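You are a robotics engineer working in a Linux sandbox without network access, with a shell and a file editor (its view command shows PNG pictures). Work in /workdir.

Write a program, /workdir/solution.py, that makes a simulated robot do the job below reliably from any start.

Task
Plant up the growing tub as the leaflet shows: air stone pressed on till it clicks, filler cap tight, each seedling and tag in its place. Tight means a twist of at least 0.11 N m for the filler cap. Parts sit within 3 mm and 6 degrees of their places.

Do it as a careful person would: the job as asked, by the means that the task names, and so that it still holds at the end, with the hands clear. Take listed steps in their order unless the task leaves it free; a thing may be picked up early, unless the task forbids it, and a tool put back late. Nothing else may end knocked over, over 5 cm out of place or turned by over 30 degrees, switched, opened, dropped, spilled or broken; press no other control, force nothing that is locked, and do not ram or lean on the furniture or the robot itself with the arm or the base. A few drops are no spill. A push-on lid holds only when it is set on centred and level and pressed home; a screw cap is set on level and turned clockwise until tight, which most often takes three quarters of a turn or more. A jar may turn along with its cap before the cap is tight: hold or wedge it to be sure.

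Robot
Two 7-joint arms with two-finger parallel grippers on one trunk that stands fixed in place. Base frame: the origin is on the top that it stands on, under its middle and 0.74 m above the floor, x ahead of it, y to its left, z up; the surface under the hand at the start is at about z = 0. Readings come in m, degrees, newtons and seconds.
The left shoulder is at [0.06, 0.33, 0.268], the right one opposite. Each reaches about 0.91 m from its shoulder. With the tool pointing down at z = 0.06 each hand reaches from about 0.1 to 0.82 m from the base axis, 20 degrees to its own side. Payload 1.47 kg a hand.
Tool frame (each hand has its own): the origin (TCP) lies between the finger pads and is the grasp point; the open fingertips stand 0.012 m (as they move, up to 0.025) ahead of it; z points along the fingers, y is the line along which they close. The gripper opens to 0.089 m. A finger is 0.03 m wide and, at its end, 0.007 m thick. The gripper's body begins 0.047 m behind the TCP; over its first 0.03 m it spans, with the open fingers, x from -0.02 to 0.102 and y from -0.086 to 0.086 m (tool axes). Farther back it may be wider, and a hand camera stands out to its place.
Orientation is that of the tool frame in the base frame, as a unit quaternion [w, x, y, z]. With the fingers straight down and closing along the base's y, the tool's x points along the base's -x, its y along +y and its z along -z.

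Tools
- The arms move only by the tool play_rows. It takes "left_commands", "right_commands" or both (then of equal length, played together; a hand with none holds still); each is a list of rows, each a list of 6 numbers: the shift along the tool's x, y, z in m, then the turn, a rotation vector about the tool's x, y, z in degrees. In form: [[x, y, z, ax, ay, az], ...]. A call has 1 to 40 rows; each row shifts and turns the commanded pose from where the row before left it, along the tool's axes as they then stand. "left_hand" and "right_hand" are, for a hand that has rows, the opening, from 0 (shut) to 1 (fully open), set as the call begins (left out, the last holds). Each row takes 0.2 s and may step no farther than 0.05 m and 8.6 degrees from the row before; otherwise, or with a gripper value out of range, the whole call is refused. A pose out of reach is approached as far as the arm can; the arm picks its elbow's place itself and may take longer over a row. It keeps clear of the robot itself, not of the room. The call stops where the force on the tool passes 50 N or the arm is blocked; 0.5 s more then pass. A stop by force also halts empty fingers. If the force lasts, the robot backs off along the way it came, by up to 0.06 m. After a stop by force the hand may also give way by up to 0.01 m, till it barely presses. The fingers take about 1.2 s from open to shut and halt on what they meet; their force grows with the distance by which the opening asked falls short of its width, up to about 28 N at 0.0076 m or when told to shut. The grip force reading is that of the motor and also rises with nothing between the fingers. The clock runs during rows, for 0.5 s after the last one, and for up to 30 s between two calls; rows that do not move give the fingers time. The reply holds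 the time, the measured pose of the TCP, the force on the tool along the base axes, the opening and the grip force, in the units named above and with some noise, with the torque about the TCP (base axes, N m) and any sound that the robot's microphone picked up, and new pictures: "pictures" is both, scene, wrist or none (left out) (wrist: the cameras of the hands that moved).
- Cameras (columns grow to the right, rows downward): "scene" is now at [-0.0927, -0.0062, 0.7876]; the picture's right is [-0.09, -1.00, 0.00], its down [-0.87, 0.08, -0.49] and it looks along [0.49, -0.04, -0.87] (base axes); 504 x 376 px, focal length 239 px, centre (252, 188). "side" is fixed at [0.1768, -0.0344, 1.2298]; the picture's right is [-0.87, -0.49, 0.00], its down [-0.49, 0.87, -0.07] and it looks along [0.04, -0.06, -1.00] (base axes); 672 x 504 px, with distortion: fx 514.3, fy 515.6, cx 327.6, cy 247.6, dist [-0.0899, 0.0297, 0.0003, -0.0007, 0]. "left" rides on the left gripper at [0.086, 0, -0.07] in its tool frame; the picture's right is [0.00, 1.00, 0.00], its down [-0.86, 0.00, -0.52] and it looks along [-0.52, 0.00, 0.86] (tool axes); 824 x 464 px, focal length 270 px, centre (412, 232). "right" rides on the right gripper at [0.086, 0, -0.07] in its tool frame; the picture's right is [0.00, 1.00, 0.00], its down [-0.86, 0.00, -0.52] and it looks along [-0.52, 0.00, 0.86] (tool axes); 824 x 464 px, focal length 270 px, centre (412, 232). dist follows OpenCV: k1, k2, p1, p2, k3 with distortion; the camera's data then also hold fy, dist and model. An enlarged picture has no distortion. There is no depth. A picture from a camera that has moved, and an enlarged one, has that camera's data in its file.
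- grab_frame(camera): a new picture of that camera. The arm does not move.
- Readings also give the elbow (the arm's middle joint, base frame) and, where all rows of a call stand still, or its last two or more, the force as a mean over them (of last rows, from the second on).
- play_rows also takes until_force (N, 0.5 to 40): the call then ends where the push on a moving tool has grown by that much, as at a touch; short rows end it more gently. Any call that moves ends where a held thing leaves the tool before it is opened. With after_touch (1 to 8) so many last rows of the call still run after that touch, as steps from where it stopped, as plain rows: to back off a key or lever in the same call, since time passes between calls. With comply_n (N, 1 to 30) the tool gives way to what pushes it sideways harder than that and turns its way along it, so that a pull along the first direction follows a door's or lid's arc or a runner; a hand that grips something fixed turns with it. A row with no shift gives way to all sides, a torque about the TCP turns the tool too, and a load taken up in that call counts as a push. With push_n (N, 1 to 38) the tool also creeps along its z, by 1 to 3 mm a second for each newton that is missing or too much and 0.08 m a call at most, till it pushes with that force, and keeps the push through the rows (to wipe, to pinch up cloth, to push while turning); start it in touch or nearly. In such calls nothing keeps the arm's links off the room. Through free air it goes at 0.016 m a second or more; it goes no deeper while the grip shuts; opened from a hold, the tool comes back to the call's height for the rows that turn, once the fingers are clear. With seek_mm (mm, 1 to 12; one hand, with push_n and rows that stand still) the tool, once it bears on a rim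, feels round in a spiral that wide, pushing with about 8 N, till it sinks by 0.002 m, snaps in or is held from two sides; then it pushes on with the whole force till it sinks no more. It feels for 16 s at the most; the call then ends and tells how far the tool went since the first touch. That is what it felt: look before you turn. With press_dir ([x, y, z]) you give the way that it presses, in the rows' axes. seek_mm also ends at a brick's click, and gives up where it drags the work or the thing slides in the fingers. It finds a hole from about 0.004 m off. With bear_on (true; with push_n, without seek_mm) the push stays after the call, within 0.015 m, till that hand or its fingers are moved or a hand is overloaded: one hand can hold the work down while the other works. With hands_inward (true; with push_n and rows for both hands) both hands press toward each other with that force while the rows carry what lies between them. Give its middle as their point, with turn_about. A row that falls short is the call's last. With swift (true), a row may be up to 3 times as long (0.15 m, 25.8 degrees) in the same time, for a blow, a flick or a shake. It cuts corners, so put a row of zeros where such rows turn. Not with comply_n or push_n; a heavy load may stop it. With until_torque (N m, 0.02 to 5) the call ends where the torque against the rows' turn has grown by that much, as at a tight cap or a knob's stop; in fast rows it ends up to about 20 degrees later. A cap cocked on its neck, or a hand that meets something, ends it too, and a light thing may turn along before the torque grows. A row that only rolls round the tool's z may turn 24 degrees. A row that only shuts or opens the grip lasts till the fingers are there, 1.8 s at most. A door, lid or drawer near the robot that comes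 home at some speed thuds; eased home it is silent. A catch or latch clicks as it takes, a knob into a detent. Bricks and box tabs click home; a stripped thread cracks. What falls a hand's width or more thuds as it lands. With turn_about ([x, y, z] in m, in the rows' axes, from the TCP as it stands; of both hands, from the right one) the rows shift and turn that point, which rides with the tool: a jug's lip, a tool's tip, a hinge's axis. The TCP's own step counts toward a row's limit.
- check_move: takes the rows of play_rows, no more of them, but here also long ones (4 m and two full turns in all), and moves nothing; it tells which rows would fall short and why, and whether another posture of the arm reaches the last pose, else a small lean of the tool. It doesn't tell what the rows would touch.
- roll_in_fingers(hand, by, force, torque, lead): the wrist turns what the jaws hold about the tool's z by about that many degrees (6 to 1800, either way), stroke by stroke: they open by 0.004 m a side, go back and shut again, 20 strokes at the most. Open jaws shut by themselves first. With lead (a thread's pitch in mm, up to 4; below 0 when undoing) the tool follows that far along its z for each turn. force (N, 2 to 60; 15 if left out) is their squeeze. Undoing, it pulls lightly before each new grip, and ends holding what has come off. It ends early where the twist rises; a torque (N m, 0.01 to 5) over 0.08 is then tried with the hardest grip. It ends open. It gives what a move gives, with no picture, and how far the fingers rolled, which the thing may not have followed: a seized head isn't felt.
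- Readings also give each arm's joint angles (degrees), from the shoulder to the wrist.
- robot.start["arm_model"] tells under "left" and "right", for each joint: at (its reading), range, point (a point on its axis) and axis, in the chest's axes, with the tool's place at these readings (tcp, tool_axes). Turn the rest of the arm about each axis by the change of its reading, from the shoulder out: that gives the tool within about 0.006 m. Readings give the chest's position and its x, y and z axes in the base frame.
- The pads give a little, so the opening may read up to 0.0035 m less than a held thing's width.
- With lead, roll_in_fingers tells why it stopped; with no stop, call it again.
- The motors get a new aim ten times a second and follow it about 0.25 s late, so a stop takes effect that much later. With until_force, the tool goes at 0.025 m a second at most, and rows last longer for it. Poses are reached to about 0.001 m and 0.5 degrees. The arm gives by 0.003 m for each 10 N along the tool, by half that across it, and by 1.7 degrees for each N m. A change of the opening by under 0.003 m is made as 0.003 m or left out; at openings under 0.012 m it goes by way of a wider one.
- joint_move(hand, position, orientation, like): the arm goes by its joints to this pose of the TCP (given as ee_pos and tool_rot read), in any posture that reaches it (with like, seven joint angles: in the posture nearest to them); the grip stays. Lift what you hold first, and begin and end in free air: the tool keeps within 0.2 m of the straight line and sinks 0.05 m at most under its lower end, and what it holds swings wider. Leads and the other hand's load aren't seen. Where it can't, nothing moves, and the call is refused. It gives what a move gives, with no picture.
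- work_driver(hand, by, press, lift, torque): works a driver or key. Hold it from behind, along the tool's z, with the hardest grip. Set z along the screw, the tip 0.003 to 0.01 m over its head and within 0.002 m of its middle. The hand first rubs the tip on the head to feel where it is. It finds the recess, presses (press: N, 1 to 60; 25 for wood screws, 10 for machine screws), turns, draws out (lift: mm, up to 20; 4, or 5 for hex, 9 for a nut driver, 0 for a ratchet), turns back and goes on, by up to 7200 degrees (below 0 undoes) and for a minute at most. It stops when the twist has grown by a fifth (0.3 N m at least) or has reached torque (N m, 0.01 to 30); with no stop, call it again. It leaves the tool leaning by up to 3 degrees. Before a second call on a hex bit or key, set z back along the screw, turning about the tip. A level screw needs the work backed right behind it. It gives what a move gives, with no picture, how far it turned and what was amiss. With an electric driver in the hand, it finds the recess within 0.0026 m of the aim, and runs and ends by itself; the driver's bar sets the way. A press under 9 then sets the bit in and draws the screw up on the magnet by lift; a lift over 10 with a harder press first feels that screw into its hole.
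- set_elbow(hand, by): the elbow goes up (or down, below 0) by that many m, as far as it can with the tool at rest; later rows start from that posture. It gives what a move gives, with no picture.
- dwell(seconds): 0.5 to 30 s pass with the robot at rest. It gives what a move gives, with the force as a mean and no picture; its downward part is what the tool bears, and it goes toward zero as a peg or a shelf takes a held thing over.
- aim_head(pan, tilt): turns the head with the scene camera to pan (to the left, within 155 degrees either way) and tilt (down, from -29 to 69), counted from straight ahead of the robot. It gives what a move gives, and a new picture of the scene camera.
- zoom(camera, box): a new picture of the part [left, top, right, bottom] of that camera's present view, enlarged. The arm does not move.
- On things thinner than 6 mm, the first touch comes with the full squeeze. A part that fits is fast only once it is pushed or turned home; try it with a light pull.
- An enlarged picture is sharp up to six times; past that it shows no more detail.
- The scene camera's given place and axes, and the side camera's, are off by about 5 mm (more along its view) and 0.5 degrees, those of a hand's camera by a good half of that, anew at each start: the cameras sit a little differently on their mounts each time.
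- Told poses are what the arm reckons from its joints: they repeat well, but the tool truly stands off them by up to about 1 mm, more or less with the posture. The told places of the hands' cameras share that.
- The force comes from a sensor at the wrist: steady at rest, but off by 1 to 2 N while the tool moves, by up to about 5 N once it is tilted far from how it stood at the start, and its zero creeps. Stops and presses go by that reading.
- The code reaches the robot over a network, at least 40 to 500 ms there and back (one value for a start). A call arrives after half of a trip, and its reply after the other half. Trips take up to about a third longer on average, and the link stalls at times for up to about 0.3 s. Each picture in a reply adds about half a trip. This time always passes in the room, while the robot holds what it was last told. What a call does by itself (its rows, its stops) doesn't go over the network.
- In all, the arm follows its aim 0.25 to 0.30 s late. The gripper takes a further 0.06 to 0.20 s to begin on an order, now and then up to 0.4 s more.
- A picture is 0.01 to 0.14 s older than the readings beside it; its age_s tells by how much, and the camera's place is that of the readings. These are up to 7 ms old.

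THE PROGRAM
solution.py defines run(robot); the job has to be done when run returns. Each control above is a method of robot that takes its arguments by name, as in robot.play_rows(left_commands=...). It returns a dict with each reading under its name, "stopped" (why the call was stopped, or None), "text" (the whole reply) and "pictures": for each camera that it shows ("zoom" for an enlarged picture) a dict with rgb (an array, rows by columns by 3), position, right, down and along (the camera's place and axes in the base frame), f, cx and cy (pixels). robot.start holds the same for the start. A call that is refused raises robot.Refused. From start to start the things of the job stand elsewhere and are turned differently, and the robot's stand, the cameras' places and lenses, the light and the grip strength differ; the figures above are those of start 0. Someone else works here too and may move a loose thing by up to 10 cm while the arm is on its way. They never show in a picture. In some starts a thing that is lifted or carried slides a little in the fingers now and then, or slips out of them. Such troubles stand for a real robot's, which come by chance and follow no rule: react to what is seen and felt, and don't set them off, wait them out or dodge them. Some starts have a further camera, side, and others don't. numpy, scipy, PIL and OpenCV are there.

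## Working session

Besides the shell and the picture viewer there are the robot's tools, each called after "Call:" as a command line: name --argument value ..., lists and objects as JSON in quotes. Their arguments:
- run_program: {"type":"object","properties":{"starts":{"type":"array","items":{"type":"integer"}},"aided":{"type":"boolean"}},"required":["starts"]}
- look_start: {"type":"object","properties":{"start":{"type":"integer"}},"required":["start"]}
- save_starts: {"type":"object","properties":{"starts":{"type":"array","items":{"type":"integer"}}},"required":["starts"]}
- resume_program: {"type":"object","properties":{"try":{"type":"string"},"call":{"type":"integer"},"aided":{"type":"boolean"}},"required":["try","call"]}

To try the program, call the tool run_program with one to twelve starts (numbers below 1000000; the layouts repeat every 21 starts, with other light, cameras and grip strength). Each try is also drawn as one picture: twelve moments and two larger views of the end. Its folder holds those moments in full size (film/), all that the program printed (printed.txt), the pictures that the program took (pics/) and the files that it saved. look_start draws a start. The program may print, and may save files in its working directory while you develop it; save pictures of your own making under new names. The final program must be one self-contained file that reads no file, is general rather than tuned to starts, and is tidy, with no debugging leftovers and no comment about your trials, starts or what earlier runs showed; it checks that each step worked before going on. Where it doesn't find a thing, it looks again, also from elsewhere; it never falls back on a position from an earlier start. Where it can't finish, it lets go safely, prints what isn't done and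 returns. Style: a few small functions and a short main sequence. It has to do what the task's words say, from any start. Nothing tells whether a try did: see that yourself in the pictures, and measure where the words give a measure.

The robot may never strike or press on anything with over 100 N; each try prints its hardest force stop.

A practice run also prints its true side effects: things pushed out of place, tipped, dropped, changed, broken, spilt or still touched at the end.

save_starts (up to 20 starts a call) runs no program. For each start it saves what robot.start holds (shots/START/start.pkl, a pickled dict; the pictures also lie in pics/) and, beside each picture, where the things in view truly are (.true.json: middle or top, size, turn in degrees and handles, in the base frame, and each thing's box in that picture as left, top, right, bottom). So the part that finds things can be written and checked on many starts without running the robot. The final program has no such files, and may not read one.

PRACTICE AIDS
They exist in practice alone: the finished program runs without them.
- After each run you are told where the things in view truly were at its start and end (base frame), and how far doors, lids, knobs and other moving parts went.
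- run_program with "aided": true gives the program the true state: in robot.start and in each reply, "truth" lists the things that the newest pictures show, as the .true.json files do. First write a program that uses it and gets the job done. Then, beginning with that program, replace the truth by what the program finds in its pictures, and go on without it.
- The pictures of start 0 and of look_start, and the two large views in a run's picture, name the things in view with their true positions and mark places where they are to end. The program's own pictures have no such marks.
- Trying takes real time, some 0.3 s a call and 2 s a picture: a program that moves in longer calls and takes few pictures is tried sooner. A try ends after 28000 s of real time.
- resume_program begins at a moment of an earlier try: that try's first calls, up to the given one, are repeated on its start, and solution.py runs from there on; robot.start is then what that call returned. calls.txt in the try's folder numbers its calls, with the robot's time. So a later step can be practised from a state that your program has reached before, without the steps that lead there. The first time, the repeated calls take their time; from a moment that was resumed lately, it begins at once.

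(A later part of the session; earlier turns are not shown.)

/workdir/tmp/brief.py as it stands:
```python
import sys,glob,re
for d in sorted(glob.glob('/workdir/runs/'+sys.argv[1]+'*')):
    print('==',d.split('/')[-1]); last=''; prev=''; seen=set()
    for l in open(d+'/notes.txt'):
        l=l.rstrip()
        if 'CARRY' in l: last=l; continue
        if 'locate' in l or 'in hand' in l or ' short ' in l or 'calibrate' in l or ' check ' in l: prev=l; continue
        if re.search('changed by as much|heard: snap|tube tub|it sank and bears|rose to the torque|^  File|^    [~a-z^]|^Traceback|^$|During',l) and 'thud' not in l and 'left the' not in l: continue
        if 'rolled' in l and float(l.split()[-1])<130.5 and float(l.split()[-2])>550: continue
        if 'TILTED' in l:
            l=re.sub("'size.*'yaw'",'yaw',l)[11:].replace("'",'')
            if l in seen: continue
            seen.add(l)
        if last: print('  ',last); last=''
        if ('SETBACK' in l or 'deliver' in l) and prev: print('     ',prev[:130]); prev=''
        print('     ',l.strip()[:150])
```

Call:
run_program --starts '[53,54,55,56,57,58,59,60,61,62,73]' --aided true

```text
start 53: the program ran to its end; ended at 871 s after 439 calls; force stops 0; side effects: none; picture: runs/025_start53/film.png
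truly, at the start (base frame, m): growing tub middle [0.289, -0.289, 0.043], turned -88.0 degrees; tub lid middle [0.43, 0.082, 0.02], turned -153.0 degrees; net pot middle [0.263, -0.561, 0.018], turned 103.0 degrees; green basil seedling middle [0.309, -0.49, 0.039], turned -52.0 degrees; control tag middle [0.428, -0.674, 0.046], turned -96.0 degrees; net pot middle [0.523, -0.646, 0.018], turned 141.0 degrees; green basil seedling middle [0.293, -0.762, 0.039], turned 82.0 degrees; experiment tag middle [0.438, -0.578, 0.046], turned -96.0 degrees; net pot middle [0.095, -0.534, 0.018], turned -78.0 degrees; purple basil seedling middle [0.347, -0.583, 0.039], turned -118.0 degrees; control tag middle [0.433, -0.626, 0.046], turned -96.0 degrees; net pot middle [0.529, -0.735, 0.018], turned 17.0 degrees; purple basil seedling middle [0.449, -0.22, 0.039], turned 136.0 degrees; experiment tag middle [0.424, -0.721, 0.046], turned -96.0 degrees; air stone middle [0.171, -0.081, 0.015], turned -177.0 degrees; filler cap middle [0.169, 0.007, 0.009], turned -34.0 degrees
truly, at the end (base frame, m): growing tub middle [0.283, -0.295, 0.043], turned -93.0 degrees; tub lid middle [0.275, -0.294, 0.095], turned 87.0 degrees; net pot middle [0.314, -0.362, 0.081], turned 171.0 degrees; green basil seedling middle [0.229, -0.357, 0.105], turned -115.0 degrees; control tag middle [0.239, -0.17, 0.123], turned 87.0 degrees; net pot middle [0.322, -0.23, 0.081], turned -152.0 degrees; green basil seedling middle [0.236, -0.225, 0.105], turned 167.0 degrees; experiment tag middle [0.313, -0.418, 0.123], turned -93.0 degrees; net pot middle [0.229, -0.356, 0.081], turned -6.0 degrees; purple basil seedling middle [0.322, -0.231, 0.105], turned -48.0 degrees; control tag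 middle [0.323, -0.174, 0.123], turned 87.0 degrees; net pot middle [0.237, -0.225, 0.081], turned 86.0 degrees; purple basil seedling middle [0.315, -0.362, 0.105], turned 103.0 degrees; experiment tag middle [0.224, -0.414, 0.123], turned -94.0 degrees; air stone middle [0.275, -0.294, 0.033], turned -63.0 degrees; filler cap middle [0.275, -0.294, 0.109], turned -84.0 degrees
calls 440 t None real 1163

start 54: the program ran to its end; ended at 872 s after 439 calls; force stops 0; side effects: none; picture: runs/025_start54/film.png
truly, at the start (base frame, m): growing tub middle [0.278, -0.286, 0.043], turned 85.0 degrees; tub lid middle [0.479, 0.06, 0.02], turned 155.0 degrees; net pot middle [0.422, -0.49, 0.018], turned 28.0 degrees; green basil seedling middle [0.461, -0.41, 0.039], turned 61.0 degrees; control tag middle [0.416, -0.68, 0.046], turned -82.0 degrees; net pot middle [0.274, -0.508, 0.018], turned -11.0 degrees; green basil seedling middle [0.161, -0.675, 0.039], turned -160.0 degrees; experiment tag middle [0.403, -0.585, 0.046], turned -82.0 degrees; net pot middle [0.15, -0.493, 0.018], turned 95.0 degrees; purple basil seedling middle [0.325, -0.691, 0.039], turned 145.0 degrees; control tag middle [0.41, -0.633, 0.046], turned -82.0 degrees; net pot middle [0.544, -0.706, 0.018], turned 38.0 degrees; purple basil seedling middle [0.437, -0.241, 0.039], turned -172.0 degrees; experiment tag middle [0.423, -0.728, 0.046], turned -82.0 degrees; air stone middle [0.201, -0.089, 0.015], turned 20.0 degrees; filler cap middle [0.103, 0.017, 0.009], turned -92.0 degrees
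truly, at the end (base frame, m): growing tub middle [0.279, -0.29, 0.043], turned 76.0 degrees; tub lid middle [0.285, -0.293, 0.095], turned 76.0 degrees; net pot middle [0.343, -0.238, 0.081], turned 41.0 degrees; green basil seedling middle [0.341, -0.238, 0.105], turned -147.0 degrees; control tag middle [0.297, -0.421, 0.123], turned -102.0 degrees; net pot middle [0.259, -0.218, 0.081], turned 54.0 degrees; green basil seedling middle [0.312, -0.366, 0.105], turned -96.0 degrees; experiment tag middle [0.274, -0.164, 0.123], turned 76.0 degrees; net pot middle [0.229, -0.346, 0.081], turned 139.0 degrees; purple basil seedling middle [0.229, -0.345, 0.105], turned 57.0 degrees; control tag middle [0.213, -0.4, 0.123], turned -104.0 degrees; net pot middle [0.313, -0.366, 0.081], turned 66.0 degrees; purple basil seedling middle [0.26, -0.217, 0.105], turned -157.0 degrees; experiment tag middle [0.355, -0.184, 0.123], turned 77.0 degrees; air stone middle [0.286, -0.292, 0.033], turned -74.0 degrees; filler cap middle [0.285, -0.293, 0.109], turned -100.0 degrees
calls 440 t None real 1207

start 55: the program ran to its end; ended at 941 s after 481 calls; force stops 0; side effects: none; picture: runs/025_start55/film.png
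truly, at the start (base frame, m): growing tub middle [0.308, -0.01, 0.043], turned -90.0 degrees; tub lid middle [0.345, 0.363, 0.02], turned -4.0 degrees; net pot middle [0.148, -0.109, 0.018], turned 145.0 degrees; green basil seedling middle [0.375, -0.295, 0.039], turned -10.0 degrees; control tag middle [0.528, -0.386, 0.046], turned -91.0 degrees; net pot middle [0.182, -0.248, 0.018], turned -167.0 degrees; green basil seedling middle [0.179, -0.468, 0.039], turned 80.0 degrees; experiment tag middle [0.53, -0.29, 0.046], turned -91.0 degrees; net pot middle [0.375, -0.475, 0.018], turned -72.0 degrees; purple basil seedling middle [0.25, -0.422, 0.039], turned -159.0 degrees; control tag middle [0.529, -0.338, 0.046], turned -91.0 degrees; net pot middle [0.282, -0.232, 0.018], turned -94.0 degrees; purple basil seedling middle [0.3, -0.329, 0.039], turned -133.0 degrees; experiment tag middle [0.527, -0.434, 0.046], turned -91.0 degrees; air stone middle [0.229, 0.219, 0.015], turned 76.0 degrees; filler cap middle [0.344, 0.218, 0.009], turned 23.0 degrees
truly, at the end (base frame, m): growing tub middle [0.306, -0.012, 0.043], turned -97.0 degrees; tub lid middle [0.298, -0.011, 0.095], turned -97.0 degrees; net pot middle [0.148, -0.109, 0.018], turned 145.0 degrees; green basil seedling middle [0.375, -0.295, 0.039], turned -10.0 degrees; control tag middle [0.528, -0.386, 0.046], turned -91.0 degrees; net pot middle [0.182, -0.248, 0.018], turned -167.0 degrees; green basil seedling middle [0.179, -0.468, 0.039], turned 80.0 degrees; experiment tag middle [0.53, -0.29, 0.046], turned -91.0 degrees; net pot middle [0.375, -0.475, 0.018], turned -72.0 degrees; purple basil seedling middle [0.25, -0.422, 0.039], turned -159.0 degrees; control tag middle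 [0.529, -0.338, 0.046], turned -91.0 degrees; net pot middle [0.333, -0.082, 0.081], turned -21.0 degrees; purple basil seedling middle [0.3, -0.329, 0.039], turned -133.0 degrees; experiment tag middle [0.527, -0.434, 0.046], turned -91.0 degrees; air stone middle [0.298, -0.011, 0.033], turned -1.0 degrees; filler cap middle [0.298, -0.011, 0.109], turned 9.0 degrees
calls 482 t None real 1225

start 56: the program ran to its end; ended at 1127 s after 538 calls; force stops 0; side effects: none; picture: runs/025_start56/film.png
truly, at the start (base frame, m): growing tub middle [0.346, -0.177, 0.043], turned -80.0 degrees; tub lid middle [0.333, 0.22, 0.02], turned -10.0 degrees; net pot middle [0.557, -0.568, 0.018], turned 102.0 degrees; green basil seedling middle [0.281, -0.376, 0.039], turned -164.0 degrees; control tag middle [0.465, -0.577, 0.046], turned -90.0 degrees; net pot middle [0.056, -0.579, 0.018], turned 66.0 degrees; green basil seedling middle [0.173, -0.46, 0.039], turned 70.0 degrees; experiment tag middle [0.465, -0.481, 0.046], turned -90.0 degrees; net pot middle [0.308, -0.648, 0.018], turned -28.0 degrees; purple basil seedling middle [0.371, -0.492, 0.039], turned 78.0 degrees; control tag middle [0.465, -0.529, 0.046], turned -90.0 degrees; net pot middle [0.194, -0.684, 0.018], turned 154.0 degrees; purple basil seedling middle [0.185, -0.281, 0.039], turned -90.0 degrees; experiment tag middle [0.466, -0.625, 0.046], turned -90.0 degrees; air stone middle [0.401, 0.036, 0.015], turned -23.0 degrees; filler cap middle [0.149, -0.181, 0.009], turned -59.0 degrees
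truly, at the end (base frame, m): growing tub middle [0.347, -0.192, 0.043], turned -86.0 degrees; tub lid middle [0.339, -0.193, 0.095], turned -87.0 degrees; net pot middle [0.386, -0.256, 0.081], turned 126.0 degrees; green basil seedling middle [0.301, -0.261, 0.105], turned 167.0 degrees; control tag middle [0.289, -0.074, 0.123], turned 93.0 degrees; net pot middle [0.378, -0.124, 0.081], turned -170.0 degrees; green basil seedling middle [0.291, -0.129, 0.105], turned 161.0 degrees; experiment tag middle [0.388, -0.312, 0.123], turned 93.0 degrees; net pot middle [0.299, -0.26, 0.081], turned 43.0 degrees; purple basil seedling middle [0.385, -0.254, 0.105], turned 125.0 degrees; control tag middle [0.375, -0.069, 0.123], turned 93.0 degrees; net pot middle [0.292, -0.129, 0.081], turned -133.0 degrees; purple basil seedling middle [0.378, -0.124, 0.105], turned 125.0 degrees; experiment tag middle [0.301, -0.317, 0.123], turned 93.0 degrees; air stone middle [0.339, -0.192, 0.033], turned -145.0 degrees; filler cap middle [0.339, -0.193, 0.109], turned -107.0 degrees
calls 539 t None real 1570

start 57: the program ran to its end; ended at 1255 s after 560 calls; force stops 0; side effects: none; picture: runs/025_start57/film.png
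truly, at the start (base frame, m): growing tub middle [0.288, -0.039, 0.043], turned -70.0 degrees; tub lid middle [0.401, 0.395, 0.02], turned 175.0 degrees; net pot middle [0.221, -0.425, 0.018], turned -104.0 degrees; green basil seedling middle [0.034, -0.191, 0.039], turned 109.0 degrees; control tag middle [0.473, -0.362, 0.046], turned -79.0 degrees; net pot middle [0.313, -0.347, 0.018], turned 4.0 degrees; green basil seedling middle [0.245, -0.336, 0.039], turned -37.0 degrees; experiment tag middle [0.455, -0.268, 0.046], turned -79.0 degrees; net pot middle [0.089, -0.488, 0.018], turned -76.0 degrees; purple basil seedling middle [0.582, -0.352, 0.039], turned -136.0 degrees; control tag middle [0.464, -0.315, 0.046], turned -79.0 degrees; net pot middle [0.347, -0.475, 0.018], turned 8.0 degrees; purple basil seedling middle [0.306, -0.264, 0.039], turned -29.0 degrees; experiment tag middle [0.482, -0.409, 0.046], turned -79.0 degrees; air stone middle [0.204, 0.234, 0.015], turned 77.0 degrees; filler cap middle [0.358, 0.229, 0.009], turned -87.0 degrees
truly, at the end (base frame, m): growing tub middle [0.288, -0.049, 0.043], turned -74.0 degrees; tub lid middle [0.28, -0.053, 0.095], turned 106.0 degrees; net pot middle [0.256, -0.127, 0.081], turned -25.0 degrees; green basil seedling middle [0.221, 0.0, 0.105], turned 161.0 degrees; control tag middle [0.204, 0.052, 0.123], turned -75.0 degrees; net pot middle [0.339, -0.103, 0.081], turned 52.0 degrees; green basil seedling middle [0.256, -0.127, 0.105], turned 7.0 degrees; experiment tag middle [0.354, -0.158, 0.123], turned 106.0 degrees; net pot middle [0.22, 0.001, 0.081], turned -20.0 degrees; purple basil seedling middle [0.303, 0.023, 0.105], turned -73.0 degrees; control tag middle [0.29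, 0.077, 0.123], turned 106.0 degrees; net pot middle [0.303, 0.024, 0.081], turned 82.0 degrees; purple basil seedling middle [0.339, -0.103, 0.105], turned -27.0 degrees; experiment tag middle [0.269, -0.182, 0.123], turned 106.0 degrees; filler cap middle [0.28, -0.053, 0.109], turned -101.0 degrees; green cartridge middle [0.365, 0.62, 0.043], turned -90.0 degrees
calls 561 t None real 1649

start 58: the program ran to its end; ended at 1090 s after 516 calls; force stops 0; side effects: none; picture: runs/025_start58/film.png
truly, at the start (base frame, m): growing tub middle [0.206, 0.039, 0.043], turned 89.0 degrees; tub lid middle [0.455, 0.367, 0.02], turned 12.0 degrees; net pot middle [0.169, -0.412, 0.018], turned 131.0 degrees; green basil seedling middle [0.437, 0.062, 0.039], turned -138.0 degrees; control tag middle [0.37, -0.39, 0.046], turned -64.0 degrees; net pot middle [0.192, -0.263, 0.018], turned 8.0 degrees; green basil seedling middle [0.464, -0.261, 0.039], turned 42.0 degrees; experiment tag middle [0.328, -0.304, 0.046], turned -64.0 degrees; net pot middle [0.484, -0.349, 0.018], turned -38.0 degrees; purple basil seedling middle [0.403, -0.099, 0.039], turned 140.0 degrees; control tag middle [0.349, -0.347, 0.046], turned -64.0 degrees; net pot middle [0.292, -0.207, 0.018], turned -49.0 degrees; purple basil seedling middle [0.243, -0.325, 0.039], turned 92.0 degrees; experiment tag middle [0.391, -0.433, 0.046], turned -64.0 degrees; air stone middle [0.417, 0.12, 0.015], turned -75.0 degrees; filler cap middle [0.208, 0.241, 0.009], turned -44.0 degrees
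truly, at the end (base frame, m): growing tub middle [0.208, 0.037, 0.043], turned 86.0 degrees; tub lid middle [0.215, 0.035, 0.095], turned -94.0 degrees; net pot middle [0.167, -0.027, 0.081], turned -172.0 degrees; green basil seedling middle [0.262, 0.097, 0.105], turned -154.0 degrees; control tag middle [0.249, -0.09, 0.123], turned 86.0 degrees; net pot middle [0.263, 0.099, 0.081], turned -13.0 degrees; green basil seedling middle [0.253, -0.034, 0.105], turned 106.0 degrees; experiment tag middle [0.178, 0.16, 0.123], turned 86.0 degrees; net pot middle [0.253, -0.033, 0.081], turned 14.0 degrees; purple basil seedling middle [0.177, 0.107, 0.105], turned 130.0 degrees; control tag middle [0.164, -0.084, 0.123], turned 85.0 degrees; net pot middle [0.177, 0.105, 0.081], turned -35.0 degrees; purple basil seedling middle [0.166, -0.029, 0.105], turned 126.0 degrees; experiment tag middle [0.264, 0.155, 0.123], turned 86.0 degrees; air stone middle [0.216, 0.036, 0.033], turned 146.0 degrees; filler cap middle [0.215, 0.035, 0.109], turned -74.0 degrees
calls 517 t None real 1435

start 59: the program ran to its end; ended at 1068 s after 549 calls; force stops 0; side effects: none; picture: runs/025_start59/film.png
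truly, at the start (base frame, m): growing tub middle [0.238, 0.083, 0.043], turned 82.0 degrees; tub lid middle [0.476, 0.506, 0.02], turned 169.0 degrees; net pot middle [0.29, -0.347, 0.018], turned -112.0 degrees; green basil seedling middle [0.452, -0.391, 0.039], turned -53.0 degrees; control tag middle [0.461, -0.213, 0.046], turned -95.0 degrees; net pot middle [0.256, -0.154, 0.018], turned -170.0 degrees; green basil seedling middle [0.61, -0.137, 0.039], turned -121.0 degrees; experiment tag middle [0.469, -0.117, 0.046], turned -95.0 degrees; net pot middle [0.644, -0.231, 0.018], turned -167.0 degrees; purple basil seedling middle [0.251, -0.233, 0.039], turned -117.0 degrees; control tag middle [0.465, -0.165, 0.046], turned -95.0 degrees; net pot middle [0.115, -0.198, 0.018], turned 72.0 degrees; purple basil seedling middle [0.166, -0.292, 0.039], turned -66.0 degrees; experiment tag middle [0.457, -0.26, 0.046], turned -95.0 degrees; air stone middle [0.419, 0.064, 0.015], turned 102.0 degrees; filler cap middle [0.294, 0.283, 0.009], turned 113.0 degrees
truly, at the end (base frame, m): growing tub middle [0.242, 0.081, 0.043], turned 78.0 degrees; tub lid middle [0.249, 0.08, 0.095], turned 78.0 degrees; net pot middle [0.193, 0.026, 0.081], turned -89.0 degrees; green basil seedling middle [0.277, 0.008, 0.105], turned 1.0 degrees; control tag middle [0.265, -0.048, 0.123], turned -102.0 degrees; net pot middle [0.221, 0.155, 0.081], turned -150.0 degrees; green basil seedling middle [0.304, 0.137, 0.105], turned 3.0 degrees; experiment tag middle [0.23, 0.209, 0.123], turned -102.0 degrees; net pot middle [0.277, 0.007, 0.081], turned -143.0 degrees; purple basil seedling middle [0.22, 0.154, 0.105], turned -127.0 degrees; control tag middle [0.181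, -0.03, 0.123], turned -102.0 degrees; net pot middle [0.305, 0.137, 0.081], turned 32.0 degrees; purple basil seedling middle [0.192, 0.026, 0.105], turned -179.0 degrees; experiment tag middle [0.316, 0.191, 0.123], turned -102.0 degrees; air stone middle [0.249, 0.079, 0.033], turned 101.0 degrees; filler cap middle [0.249, 0.08, 0.109], turned -11.0 degrees
calls 550 t None real 1503

start 60: the program ran to its end; ended at 1198 s after 569 calls; force stops 0; side effects: none; picture: runs/025_start60/film.png
truly, at the start (base frame, m): growing tub middle [0.317, 0.083, 0.043], turned -90.0 degrees; tub lid middle [0.347, 0.461, 0.02], turned 4.0 degrees; net pot middle [0.549, -0.204, 0.018], turned 38.0 degrees; green basil seedling middle [0.137, -0.033, 0.039], turned 158.0 degrees; control tag middle [0.446, -0.308, 0.046], turned -86.0 degrees; net pot middle [0.337, -0.142, 0.018], turned -176.0 degrees; green basil seedling middle [0.245, -0.401, 0.039], turned -72.0 degrees; experiment tag middle [0.438, -0.213, 0.046], turned -86.0 degrees; net pot middle [0.087, -0.156, 0.018], turned -49.0 degrees; purple basil seedling middle [0.469, -0.069, 0.039], turned 46.0 degrees; control tag middle [0.442, -0.26, 0.046], turned -86.0 degrees; net pot middle [0.176, -0.182, 0.018], turned 26.0 degrees; purple basil seedling middle [0.633, -0.167, 0.039], turned -21.0 degrees; experiment tag middle [0.449, -0.356, 0.046], turned -86.0 degrees; air stone middle [0.465, 0.25, 0.015], turned 77.0 degrees; filler cap middle [0.186, 0.302, 0.009], turned -75.0 degrees
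truly, at the end (base frame, m): growing tub middle [0.316, 0.072, 0.043], turned -98.0 degrees; tub lid middle [0.307, 0.074, 0.095], turned -98.0 degrees; net pot middle [0.361, 0.133, 0.081], turned 153.0 degrees; green basil seedling middle [0.255, 0.016, 0.105], turned 150.0 degrees; control tag middle [0.282, 0.2, 0.123], turned 83.0 degrees; net pot middle [0.341, 0.003, 0.081], turned -96.0 degrees; green basil seedling middle [0.276, 0.146, 0.105], turned -24.0 degrees; experiment tag middle [0.33, -0.052, 0.123], turned -98.0 degrees; net pot middle [0.275, 0.147, 0.081], turned -148.0 degrees; purple basil seedling middle [0.341, 0.003, 0.105], turned 155.0 degrees; control tag middle [0.368, 0.189, 0.123], turned -98.0 degrees; net pot middle [0.254, 0.015, 0.081], turned -68.0 degrees; purple basil seedling middle [0.36, 0.134, 0.105], turned 105.0 degrees; experiment tag middle [0.245, -0.04, 0.123], turned 82.0 degrees; air stone middle [0.308, 0.073, 0.033], turned 52.0 degrees; filler cap middle [0.307, 0.074, 0.109], turned -50.0 degrees
calls 570 t None real 1745

start 61: the program ran to its end; ended at 1197 s after 599 calls; force stops 0; side effects: none; picture: runs/025_start61/film.png
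truly, at the start (base frame, m): growing tub middle [0.308, -0.31, 0.043], turned -90.0 degrees; tub lid middle [0.503, 0.06, 0.02], turned -12.0 degrees; net pot middle [0.455, -0.267, 0.018], turned 128.0 degrees; green basil seedling middle [0.602, -0.604, 0.039], turned -17.0 degrees; control tag middle [0.348, -0.64, 0.046], turned -115.0 degrees; net pot middle [0.132, -0.449, 0.018], turned 175.0 degrees; green basil seedling middle [0.305, -0.769, 0.039], turned 114.0 degrees; experiment tag middle [0.388, -0.553, 0.046], turned -115.0 degrees; net pot middle [0.1, -0.536, 0.018], turned 169.0 degrees; purple basil seedling middle [0.093, -0.652, 0.039], turned -108.0 degrees; control tag middle [0.368, -0.596, 0.046], turned -115.0 degrees; net pot middle [0.229, -0.64, 0.018], turned 22.0 degrees; purple basil seedling middle [0.575, -0.785, 0.039], turned 48.0 degrees; experiment tag middle [0.327, -0.683, 0.046], turned -115.0 degrees; air stone middle [0.152, -0.205, 0.015], turned 72.0 degrees; filler cap middle [0.188, 0.071, 0.009], turned 166.0 degrees
truly, at the end (base frame, m): growing tub middle [0.308, -0.318, 0.043], turned -93.0 degrees; tub lid middle [0.299, -0.317, 0.095], turned -93.0 degrees; net pot middle [0.339, -0.383, 0.081], turned 72.0 degrees; green basil seedling middle [0.26, -0.247, 0.105], turned 56.0 degrees; control tag middle [0.26, -0.192, 0.123], turned 87.0 degrees; net pot middle [0.253, -0.38, 0.081], turned 28.0 degrees; green basil seedling middle [0.254, -0.38, 0.105], turned 155.0 degrees; experiment tag middle [0.337, -0.44, 0.123], turned -92.0 degrees; net pot middle [0.345, -0.252, 0.081], turned 40.0 degrees; purple basil seedling middle [0.339, -0.383, 0.105], turned -19.0 degrees; control tag middle [0.345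, -0.196, 0.123], turned 87.0 degrees; net pot middle [0.259, -0.249, 0.081], turned 103.0 degrees; purple basil seedling middle [0.346, -0.251, 0.105], turned 110.0 degrees; experiment tag middle [0.251, -0.436, 0.123], turned -92.0 degrees; filler cap middle [0.299, -0.317, 0.109], turned 85.0 degrees; yellow cartridge middle [0.365, 0.48, 0.043], turned -90.0 degrees
calls 600 t None real 1691

start 62: the program ran to its end; ended at 1070 s after 495 calls; force stops 0; side effects: none; picture: runs/025_start62/film.png
truly, at the start (base frame, m): growing tub middle [0.294, 0.115, 0.043], turned 3.0 degrees; tub lid middle [0.451, 0.509, 0.02], turned 74.0 degrees; net pot middle [0.38, -0.276, 0.018], turned -1.0 degrees; green basil seedling middle [0.224, -0.144, 0.039], turned 160.0 degrees; control tag middle [0.468, -0.262, 0.046], turned -86.0 degrees; net pot middle [0.308, -0.364, 0.018], turned -145.0 degrees; green basil seedling middle [0.125, -0.241, 0.039], turned -131.0 degrees; experiment tag middle [0.462, -0.166, 0.046], turned -86.0 degrees; net pot middle [0.07, -0.088, 0.018], turned 164.0 degrees; purple basil seedling middle [0.267, -0.265, 0.039], turned 100.0 degrees; control tag middle [0.465, -0.214, 0.046], turned -86.0 degrees; net pot middle [0.635, -0.225, 0.018], turned -19.0 degrees; purple basil seedling middle [0.268, -0.059, 0.039], turned -138.0 degrees; experiment tag middle [0.472, -0.31, 0.046], turned -86.0 degrees; air stone middle [0.406, 0.304, 0.015], turned 43.0 degrees; filler cap middle [0.186, 0.43, 0.009], turned -23.0 degrees
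truly, at the end (base frame, m): growing tub middle [0.289, 0.115, 0.043], turned 1.0 degrees; tub lid middle [0.288, 0.106, 0.095], turned 1.0 degrees; net pot middle [0.355, 0.064, 0.081], turned 55.0 degrees; green basil seedling middle [0.356, 0.064, 0.105], turned -168.0 degrees; control tag middle [0.166, 0.061, 0.123], turned -179.0 degrees; net pot middle [0.222, 0.147, 0.081], turned 173.0 degrees; green basil seedling middle [0.225, 0.062, 0.105], turned -131.0 degrees; experiment tag middle [0.409, 0.151, 0.123], turned -178.0 degrees; net pot middle [0.353, 0.151, 0.081], turned 43.0 degrees; purple basil seedling middle [0.221, 0.148, 0.105], turned 59.0 degrees; control tag middle [0.166, 0.146, 0.123], turned -179.0 degrees; net pot middle [0.223, 0.061, 0.081], turned 27.0 degrees; purple basil seedling middle [0.354, 0.151, 0.105], turned -107.0 degrees; experiment tag middle [0.41, 0.062, 0.123], turned 1.0 degrees; air stone middle [0.289, 0.107, 0.033], turned -38.0 degrees; filler cap middle [0.288, 0.106, 0.109], turned -98.0 degrees
calls 496 t None real 1413

start 73: the program ran to its end; ended at 816 s after 414 calls; force stops 0; side effects: none; picture: runs/025_start73/film.png
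truly, at the start (base frame, m): growing tub middle [0.263, 0.034, 0.043], turned 171.0 degrees; tub lid middle [0.492, 0.4, 0.02], turned 21.0 degrees; net pot middle [0.255, -0.222, 0.018], turned 100.0 degrees; green basil seedling middle [0.56, -0.31, 0.039], turned -118.0 degrees; control tag middle [0.456, -0.386, 0.046], turned -88.0 degrees; net pot middle [0.033, -0.118, 0.018], turned 148.0 degrees; green basil seedling middle [0.295, -0.14, 0.039], turned 164.0 degrees; experiment tag middle [0.453, -0.29, 0.046], turned -88.0 degrees; net pot middle [0.361, -0.337, 0.018], turned -91.0 degrees; purple basil seedling middle [0.385, -0.255, 0.039], turned -130.0 degrees; control tag middle [0.454, -0.338, 0.046], turned -88.0 degrees; net pot middle [0.206, -0.387, 0.018], turned -24.0 degrees; purple basil seedling middle [0.295, -0.378, 0.039], turned -125.0 degrees; experiment tag middle [0.457, -0.434, 0.046], turned -88.0 degrees; air stone middle [0.251, 0.287, 0.015], turned 109.0 degrees; filler cap middle [0.126, 0.23, 0.009], turned 33.0 degrees
truly, at the end (base frame, m): growing tub middle [0.255, 0.033, 0.043], turned 171.0 degrees; tub lid middle [0.257, 0.041, 0.095], turned -9.0 degrees; net pot middle [0.255, -0.222, 0.018], turned 100.0 degrees; green basil seedling middle [0.56, -0.31, 0.039], turned -118.0 degrees; control tag middle [0.456, -0.386, 0.046], turned -88.0 degrees; net pot middle [0.033, -0.118, 0.018], turned 148.0 degrees; green basil seedling middle [0.295, -0.14, 0.039], turned 164.0 degrees; experiment tag middle [0.453, -0.29, 0.046], turned -88.0 degrees; net pot middle [0.361, -0.337, 0.018], turned -91.0 degrees; purple basil seedling middle [0.385, -0.255, 0.039], turned -130.0 degrees; control tag middle [0.454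, -0.338, 0.046], turned -88.0 degrees; net pot middle [0.206, -0.387, 0.018], turned -24.0 degrees; purple basil seedling middle [0.295, -0.378, 0.039], turned -125.0 degrees; experiment tag middle [0.457, -0.434, 0.046], turned -88.0 degrees; air stone middle [0.257, 0.041, 0.033], turned 77.0 degrees; filler cap middle [0.126, 0.23, 0.009], turned 33.0 degrees
calls 415 t None real 1126
```

```bash
cd /workdir/tmp; python3 brief.py 025; python3 fin.py 025
```

```text
== 025_start53
== 025_start54
== 025_start55
   [182] CARRY net pot right 0.0 -> 0.0 lean 0.0 0.0 10.91 26.0
      [186] locate net pot d=[ 7.2 -8.7  0. ] 0.2/0.0 ERR=[ 8.8 -4.5  0. ] tilt 0 [0.3793]
      SETBACK the net pot is not where it was
      [229] identify net pot d=[-1.4 -3.8 -0. ] 4.2/0.0 ERR=[0.1 0.3 0. ] tilt 0 0.92 6
   [229] CARRY net pot right 0.0 -> 0.0 lean 0.0 0.0 10.01 26.0
      [234] locate net pot d=[ 7.5 -1.2  0. ] -0.3/0.0 ERR=[ 7.6 -0.9  0. ] tilt 0 [0.3793]
      SETBACK the net pot is not where it was
      [277] identify net pot d=[ 0.1 -0.   0. ] -0.3/0.0 ERR=[0.2 0.3 0. ] tilt 0 0.97 6
   [277] CARRY net pot right 0.0 -> 0.0 lean 0.0 0.0 10.01 26.0
      [282] locate net pot d=[ 8.5 -1.8  0. ] 1.2/0.0 ERR=[ 8.7 -1.5  0. ] tilt 0 [0.3103]
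      SETBACK the net pot is not where it was
      [325] identify net pot d=[-0.3 -0.1 -0. ] 4.0/0.0 ERR=[-0.   0.1  0. ] tilt 0 0.93 6
   [325] CARRY net pot right 0.0 -> 0.0 lean 0.0 0.0 9.92 26.0
      [330] locate net pot d=[ 7.9 -0.6  0. ] -1.0/0.0 ERR=[ 7.9 -0.5  0. ] tilt 0 [0.3333]
      SETBACK the net pot is not where it was
      [373] identify net pot d=[ 0.  -0.1  0. ] -2.0/0.0 ERR=[0. 0. 0.] tilt 0 0.95 6
   [373] CARRY net pot right 0.0 -> 0.0 lean 0.0 0.0 9.92 26.0
      [381] locate net pot d=[-0.4 -0.1  0. ] -1.6/0.0 ERR=[ 9.1 -2.9  0. ] tilt 0 [0.4167 0.3115]
      SETBACK the net pot is not where it was
      [424] identify net pot d=[-9.3  3.2 -0. ] 4.3/0.0 ERR=[0.2 0.4 0. ] tilt 0 0.97 6
   [424] CARRY net pot right 0.0 -> 0.0 lean 0.0 0.0 9.96 26.0
      [429] locate net pot d=[ 9.7 -2.9  0. ] 0.9/0.0 ERR=[ 9.9 -2.6  0. ] tilt 0 [0.377]
      SETBACK the net pot is not where it was
      [472] identify net pot d=[-0.2 -0.2  0. ] 3.5/0.0 ERR=[0.  0.2 0. ] tilt 0 0.92 6
   [472] CARRY net pot right 0.0 -> 0.0 lean 0.0 0.0 10.03 26.0
      [477] locate net pot d=[ 9.3 -4.2  0. ] -1.8/0.0 ERR=[ 9.3 -4.1  0. ] tilt 0 [0.3559]
      SETBACK the net pot is not where it was
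      Stopped: the net pot could not be put in its place. Not done: net pot, net pot, net pot, purple seedling, green seedling, purple seedling, green seedl
== 025_start56
   [137] CARRY filler cap right 0.0 -> 0.0 lean 24.0 24.0 8.11 26.0
      [145] locate filler cap d=[ 0. -0.  0.] -0.3/0.0 ERR=[ 16.3 -86.4   0. ] tilt 0 [1. 0.]
      SETBACK the filler cap is not where it was
      [189] identify filler cap d=[-16.   86.5   0. ] -7.9/0.0 ERR=[0.3 0.1 0. ] tilt 0 1.0 6
      [211] identify net pot d=[-2.6 -3.5  0. ] 0.8/0.0 ERR=[-0.1  0.1  0. ] tilt 0 0.98 6
   [211] CARRY filler cap right 0.0 -> 0.0 lean 0.0 0.0 11.2 26.0
      [231] rolled 691.0 131.3
== 025_start57
   [67] CARRY air stone left 0.0 -> 0.0 lean 12.0 12.0 6.27 26.0
      [75] locate air stone d=[-0. -0.  0.] -0.4/0.0 ERR=[-34.7 -43.1   0. ] tilt 0 [1. 0.]
      SETBACK the air stone is not where it was
      [117] identify air stone d=[34.8 43.8 -0. ] 6.1/0.0 ERR=[0.  0.7 0. ] tilt 0 0.96 6
   [399] CARRY green seedling right 0.0 -> 0.0 lean 24.0 24.0 6.83 26.0
      [438] identify green seedling d=[ 0.4 -0.5  0. ] 60.1/0.0 ERR=[0.4 0.5 0. ] tilt 0 1.05 4
== 025_start58
== 025_start59
   [419] CARRY orange tag right 0.0 -> 0.0 lean 0.0 0.0 13.56 26.0
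      [431] t=851.3 play_rows the held thing left the tool; the commanded p []
      [427] locate tag holder d=[-0.  -0.3  0. ] -0.0/0.0 [1. 1.]
      SETBACK something slipped out of the right hand
      [473] identify orange tag d=[ -0.8   1.4 -30.5] -0.7/0.0 ERR=[-1.   0.5  0. ] tilt 0 yaw 0.2 0.82 6 tag holder
== 025_start60
   [88] CARRY air stone left 0.0 -> 0.0 lean 0.0 0.0 14.19 26.0
      [101] t=191.2 play_rows the held thing left the tool; the commanded p []
      [96] locate air stone d=[-0.2  0.2  0. ] -0.3/0.0 ERR=[-0.6  0.1  0. ] tilt 0 [1. 1.]
      SETBACK something slipped out of the left hand
      [144] identify air stone d=[   1.9   -0.4 -109.6] -44.1/0.0 ERR=[-0.5 -0.5  0. ] tilt 0 0.98 6
== 025_start61
   [90] CARRY air stone right 0.0 -> 0.0 lean 12.0 12.0 10.07 26.0
      [116] short air stone d=[-0.   0.1  0.9] 0.2/0.3
      SETBACK the tub is not where it was
      [160] identify air stone d=[ 1.1 -0.5  0.1] 45.1/0.0 ERR=[0.1 0.9 0. ] tilt 0 0.99 6
      [181] identify net pot d=[-4.1 -3.2  0. ] 6.9/0.0 ERR=[-0.4  0.8  0. ] tilt 0 1.0 6
   [410] CARRY green seedling right 0.0 -> 0.0 lean 0.0 0.0 10.23 26.0
      [454] identify green seedling d=[0. 0. 0.] -135.0/0.0 ERR=[-0.3  1.5  0. ] tilt 0 0.85 6 lid
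== 025_start62
== 025_start73
   [137] CARRY filler cap left 0.0 -> 0.0 lean 36.0 36.0 -2.56 13.0
           [146] t=297.1 play_rows None ["left hand out of reach, approached as far as the arm can: row 3 (row 3: the arm would meet the
      SETBACK something is in the way of the left hand
      [190] identify filler cap d=[-1.1 -0.5 -0. ] -17.0/0.0 ERR=[ 0.4 -0.3  0. ] tilt 0 1.0 6
   [190] CARRY filler cap left 0.0 -> 0.0 lean 24.0 24.0 -4.78 26.0
      [198] locate filler cap d=[0.  0.1 0. ] -0.7/0.0 ERR=[0.4 0.  0. ] tilt 0 [1. 1.]
      SETBACK something is in the way of the left hand
      [244] identify filler cap d=[ 0.  -0.5  0. ] 5.7/0.0 ERR=[ 0.4 -0.4  0. ] tilt 0 1.0 6
      SETBACK no arm can take the filler cap to its place
      [286] identify filler cap d=[-0. -0.  0.] -0.4/0.0 ERR=[ 0.4 -0.5  0. ] tilt 0 1.0 6
      SETBACK no arm can take the filler cap to its place
      [328] identify filler cap d=[-0.1  0.2 -0. ] 0.7/0.0 ERR=[ 0.3 -0.3  0. ] tilt 0 1.0 6
      SETBACK no arm can take the filler cap to its place
      [370] identify filler cap d=[ 0.1 -0.1  0. ] -0.2/0.0 ERR=[ 0.4 -0.4  0. ] tilt 0 1.0 6
      SETBACK no arm can take the filler cap to its place
      [412] identify filler cap d=[-0.2 -0.   0. ] -1.3/0.0 ERR=[ 0.3 -0.4  0. ] tilt 0 1.0 6
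      SETBACK no arm can take the filler cap to its place
      Stopped: the filler cap could not be put in its place. Not done: filler cap, net pot, net pot, net pot, net pot, purple seedling, green seedling, purp
start53 cap 0.0 | pot 0.5 1.7 0.7 1.7 | seedling 0.5 0.8 0.9 1.0 | tag 1.4t5 1.7 1.4t5 0.6
start54 cap 0.0 | pot 2.7 1.8 1.4 0.6 | seedling 1.9 2.4 2.2 1.7 | tag 0.8t3 1.2t5 1.6 1.2t5
start55 cap 0.0 | pot 0.4 | seedling  | tag 
start56 cap 0.0 | pot 0.7 1.0 1.3 0.9 | seedling 1.6 1.0 1.5 2.7 | tag 0.9 0.6 1.4t5 0.7
start57 cap 0.0 | pot 1.7 1.6 1.7 2.5 | seedling 1.7 1.6 0.7 1.5 | tag 1.1 3.3t5 2.5t5 1.1t2
start58 cap 0.0 | pot 1.2 1.3 1.0 0.9 | seedling 3.2 1.0 1.9 0.3 | tag 2.6t5 2.7t5 0.5 0.5
start59 cap 0.0 | pot 0.6 1.6 1.4 1.5 | seedling 1.5 2.0 1.6 0.8 | tag 0.7 0.7 0.7 2.4t5
start60 cap 0.0 | pot 2.2 2.3 1.3 0.7 | seedling 2.5 1.4 1.4 0.7 | tag 1.0 1.4 2.6t5 2.7t5
start61 cap 0.0 | pot 0.5 1.4 0.8 2.2 | seedling 1.9 2.4 1.5 2.2 | tag 2.6t4 3.6t5 1.4 1.8
start62 cap 0.0 | pot 0.9 1.1 0.3 0.9 | seedling 2.2 0.3 1.3 1.1 | tag 0.8 1.1t3 3.2t5 0.3
start73 cap  | pot  | seedling  | tag 
```

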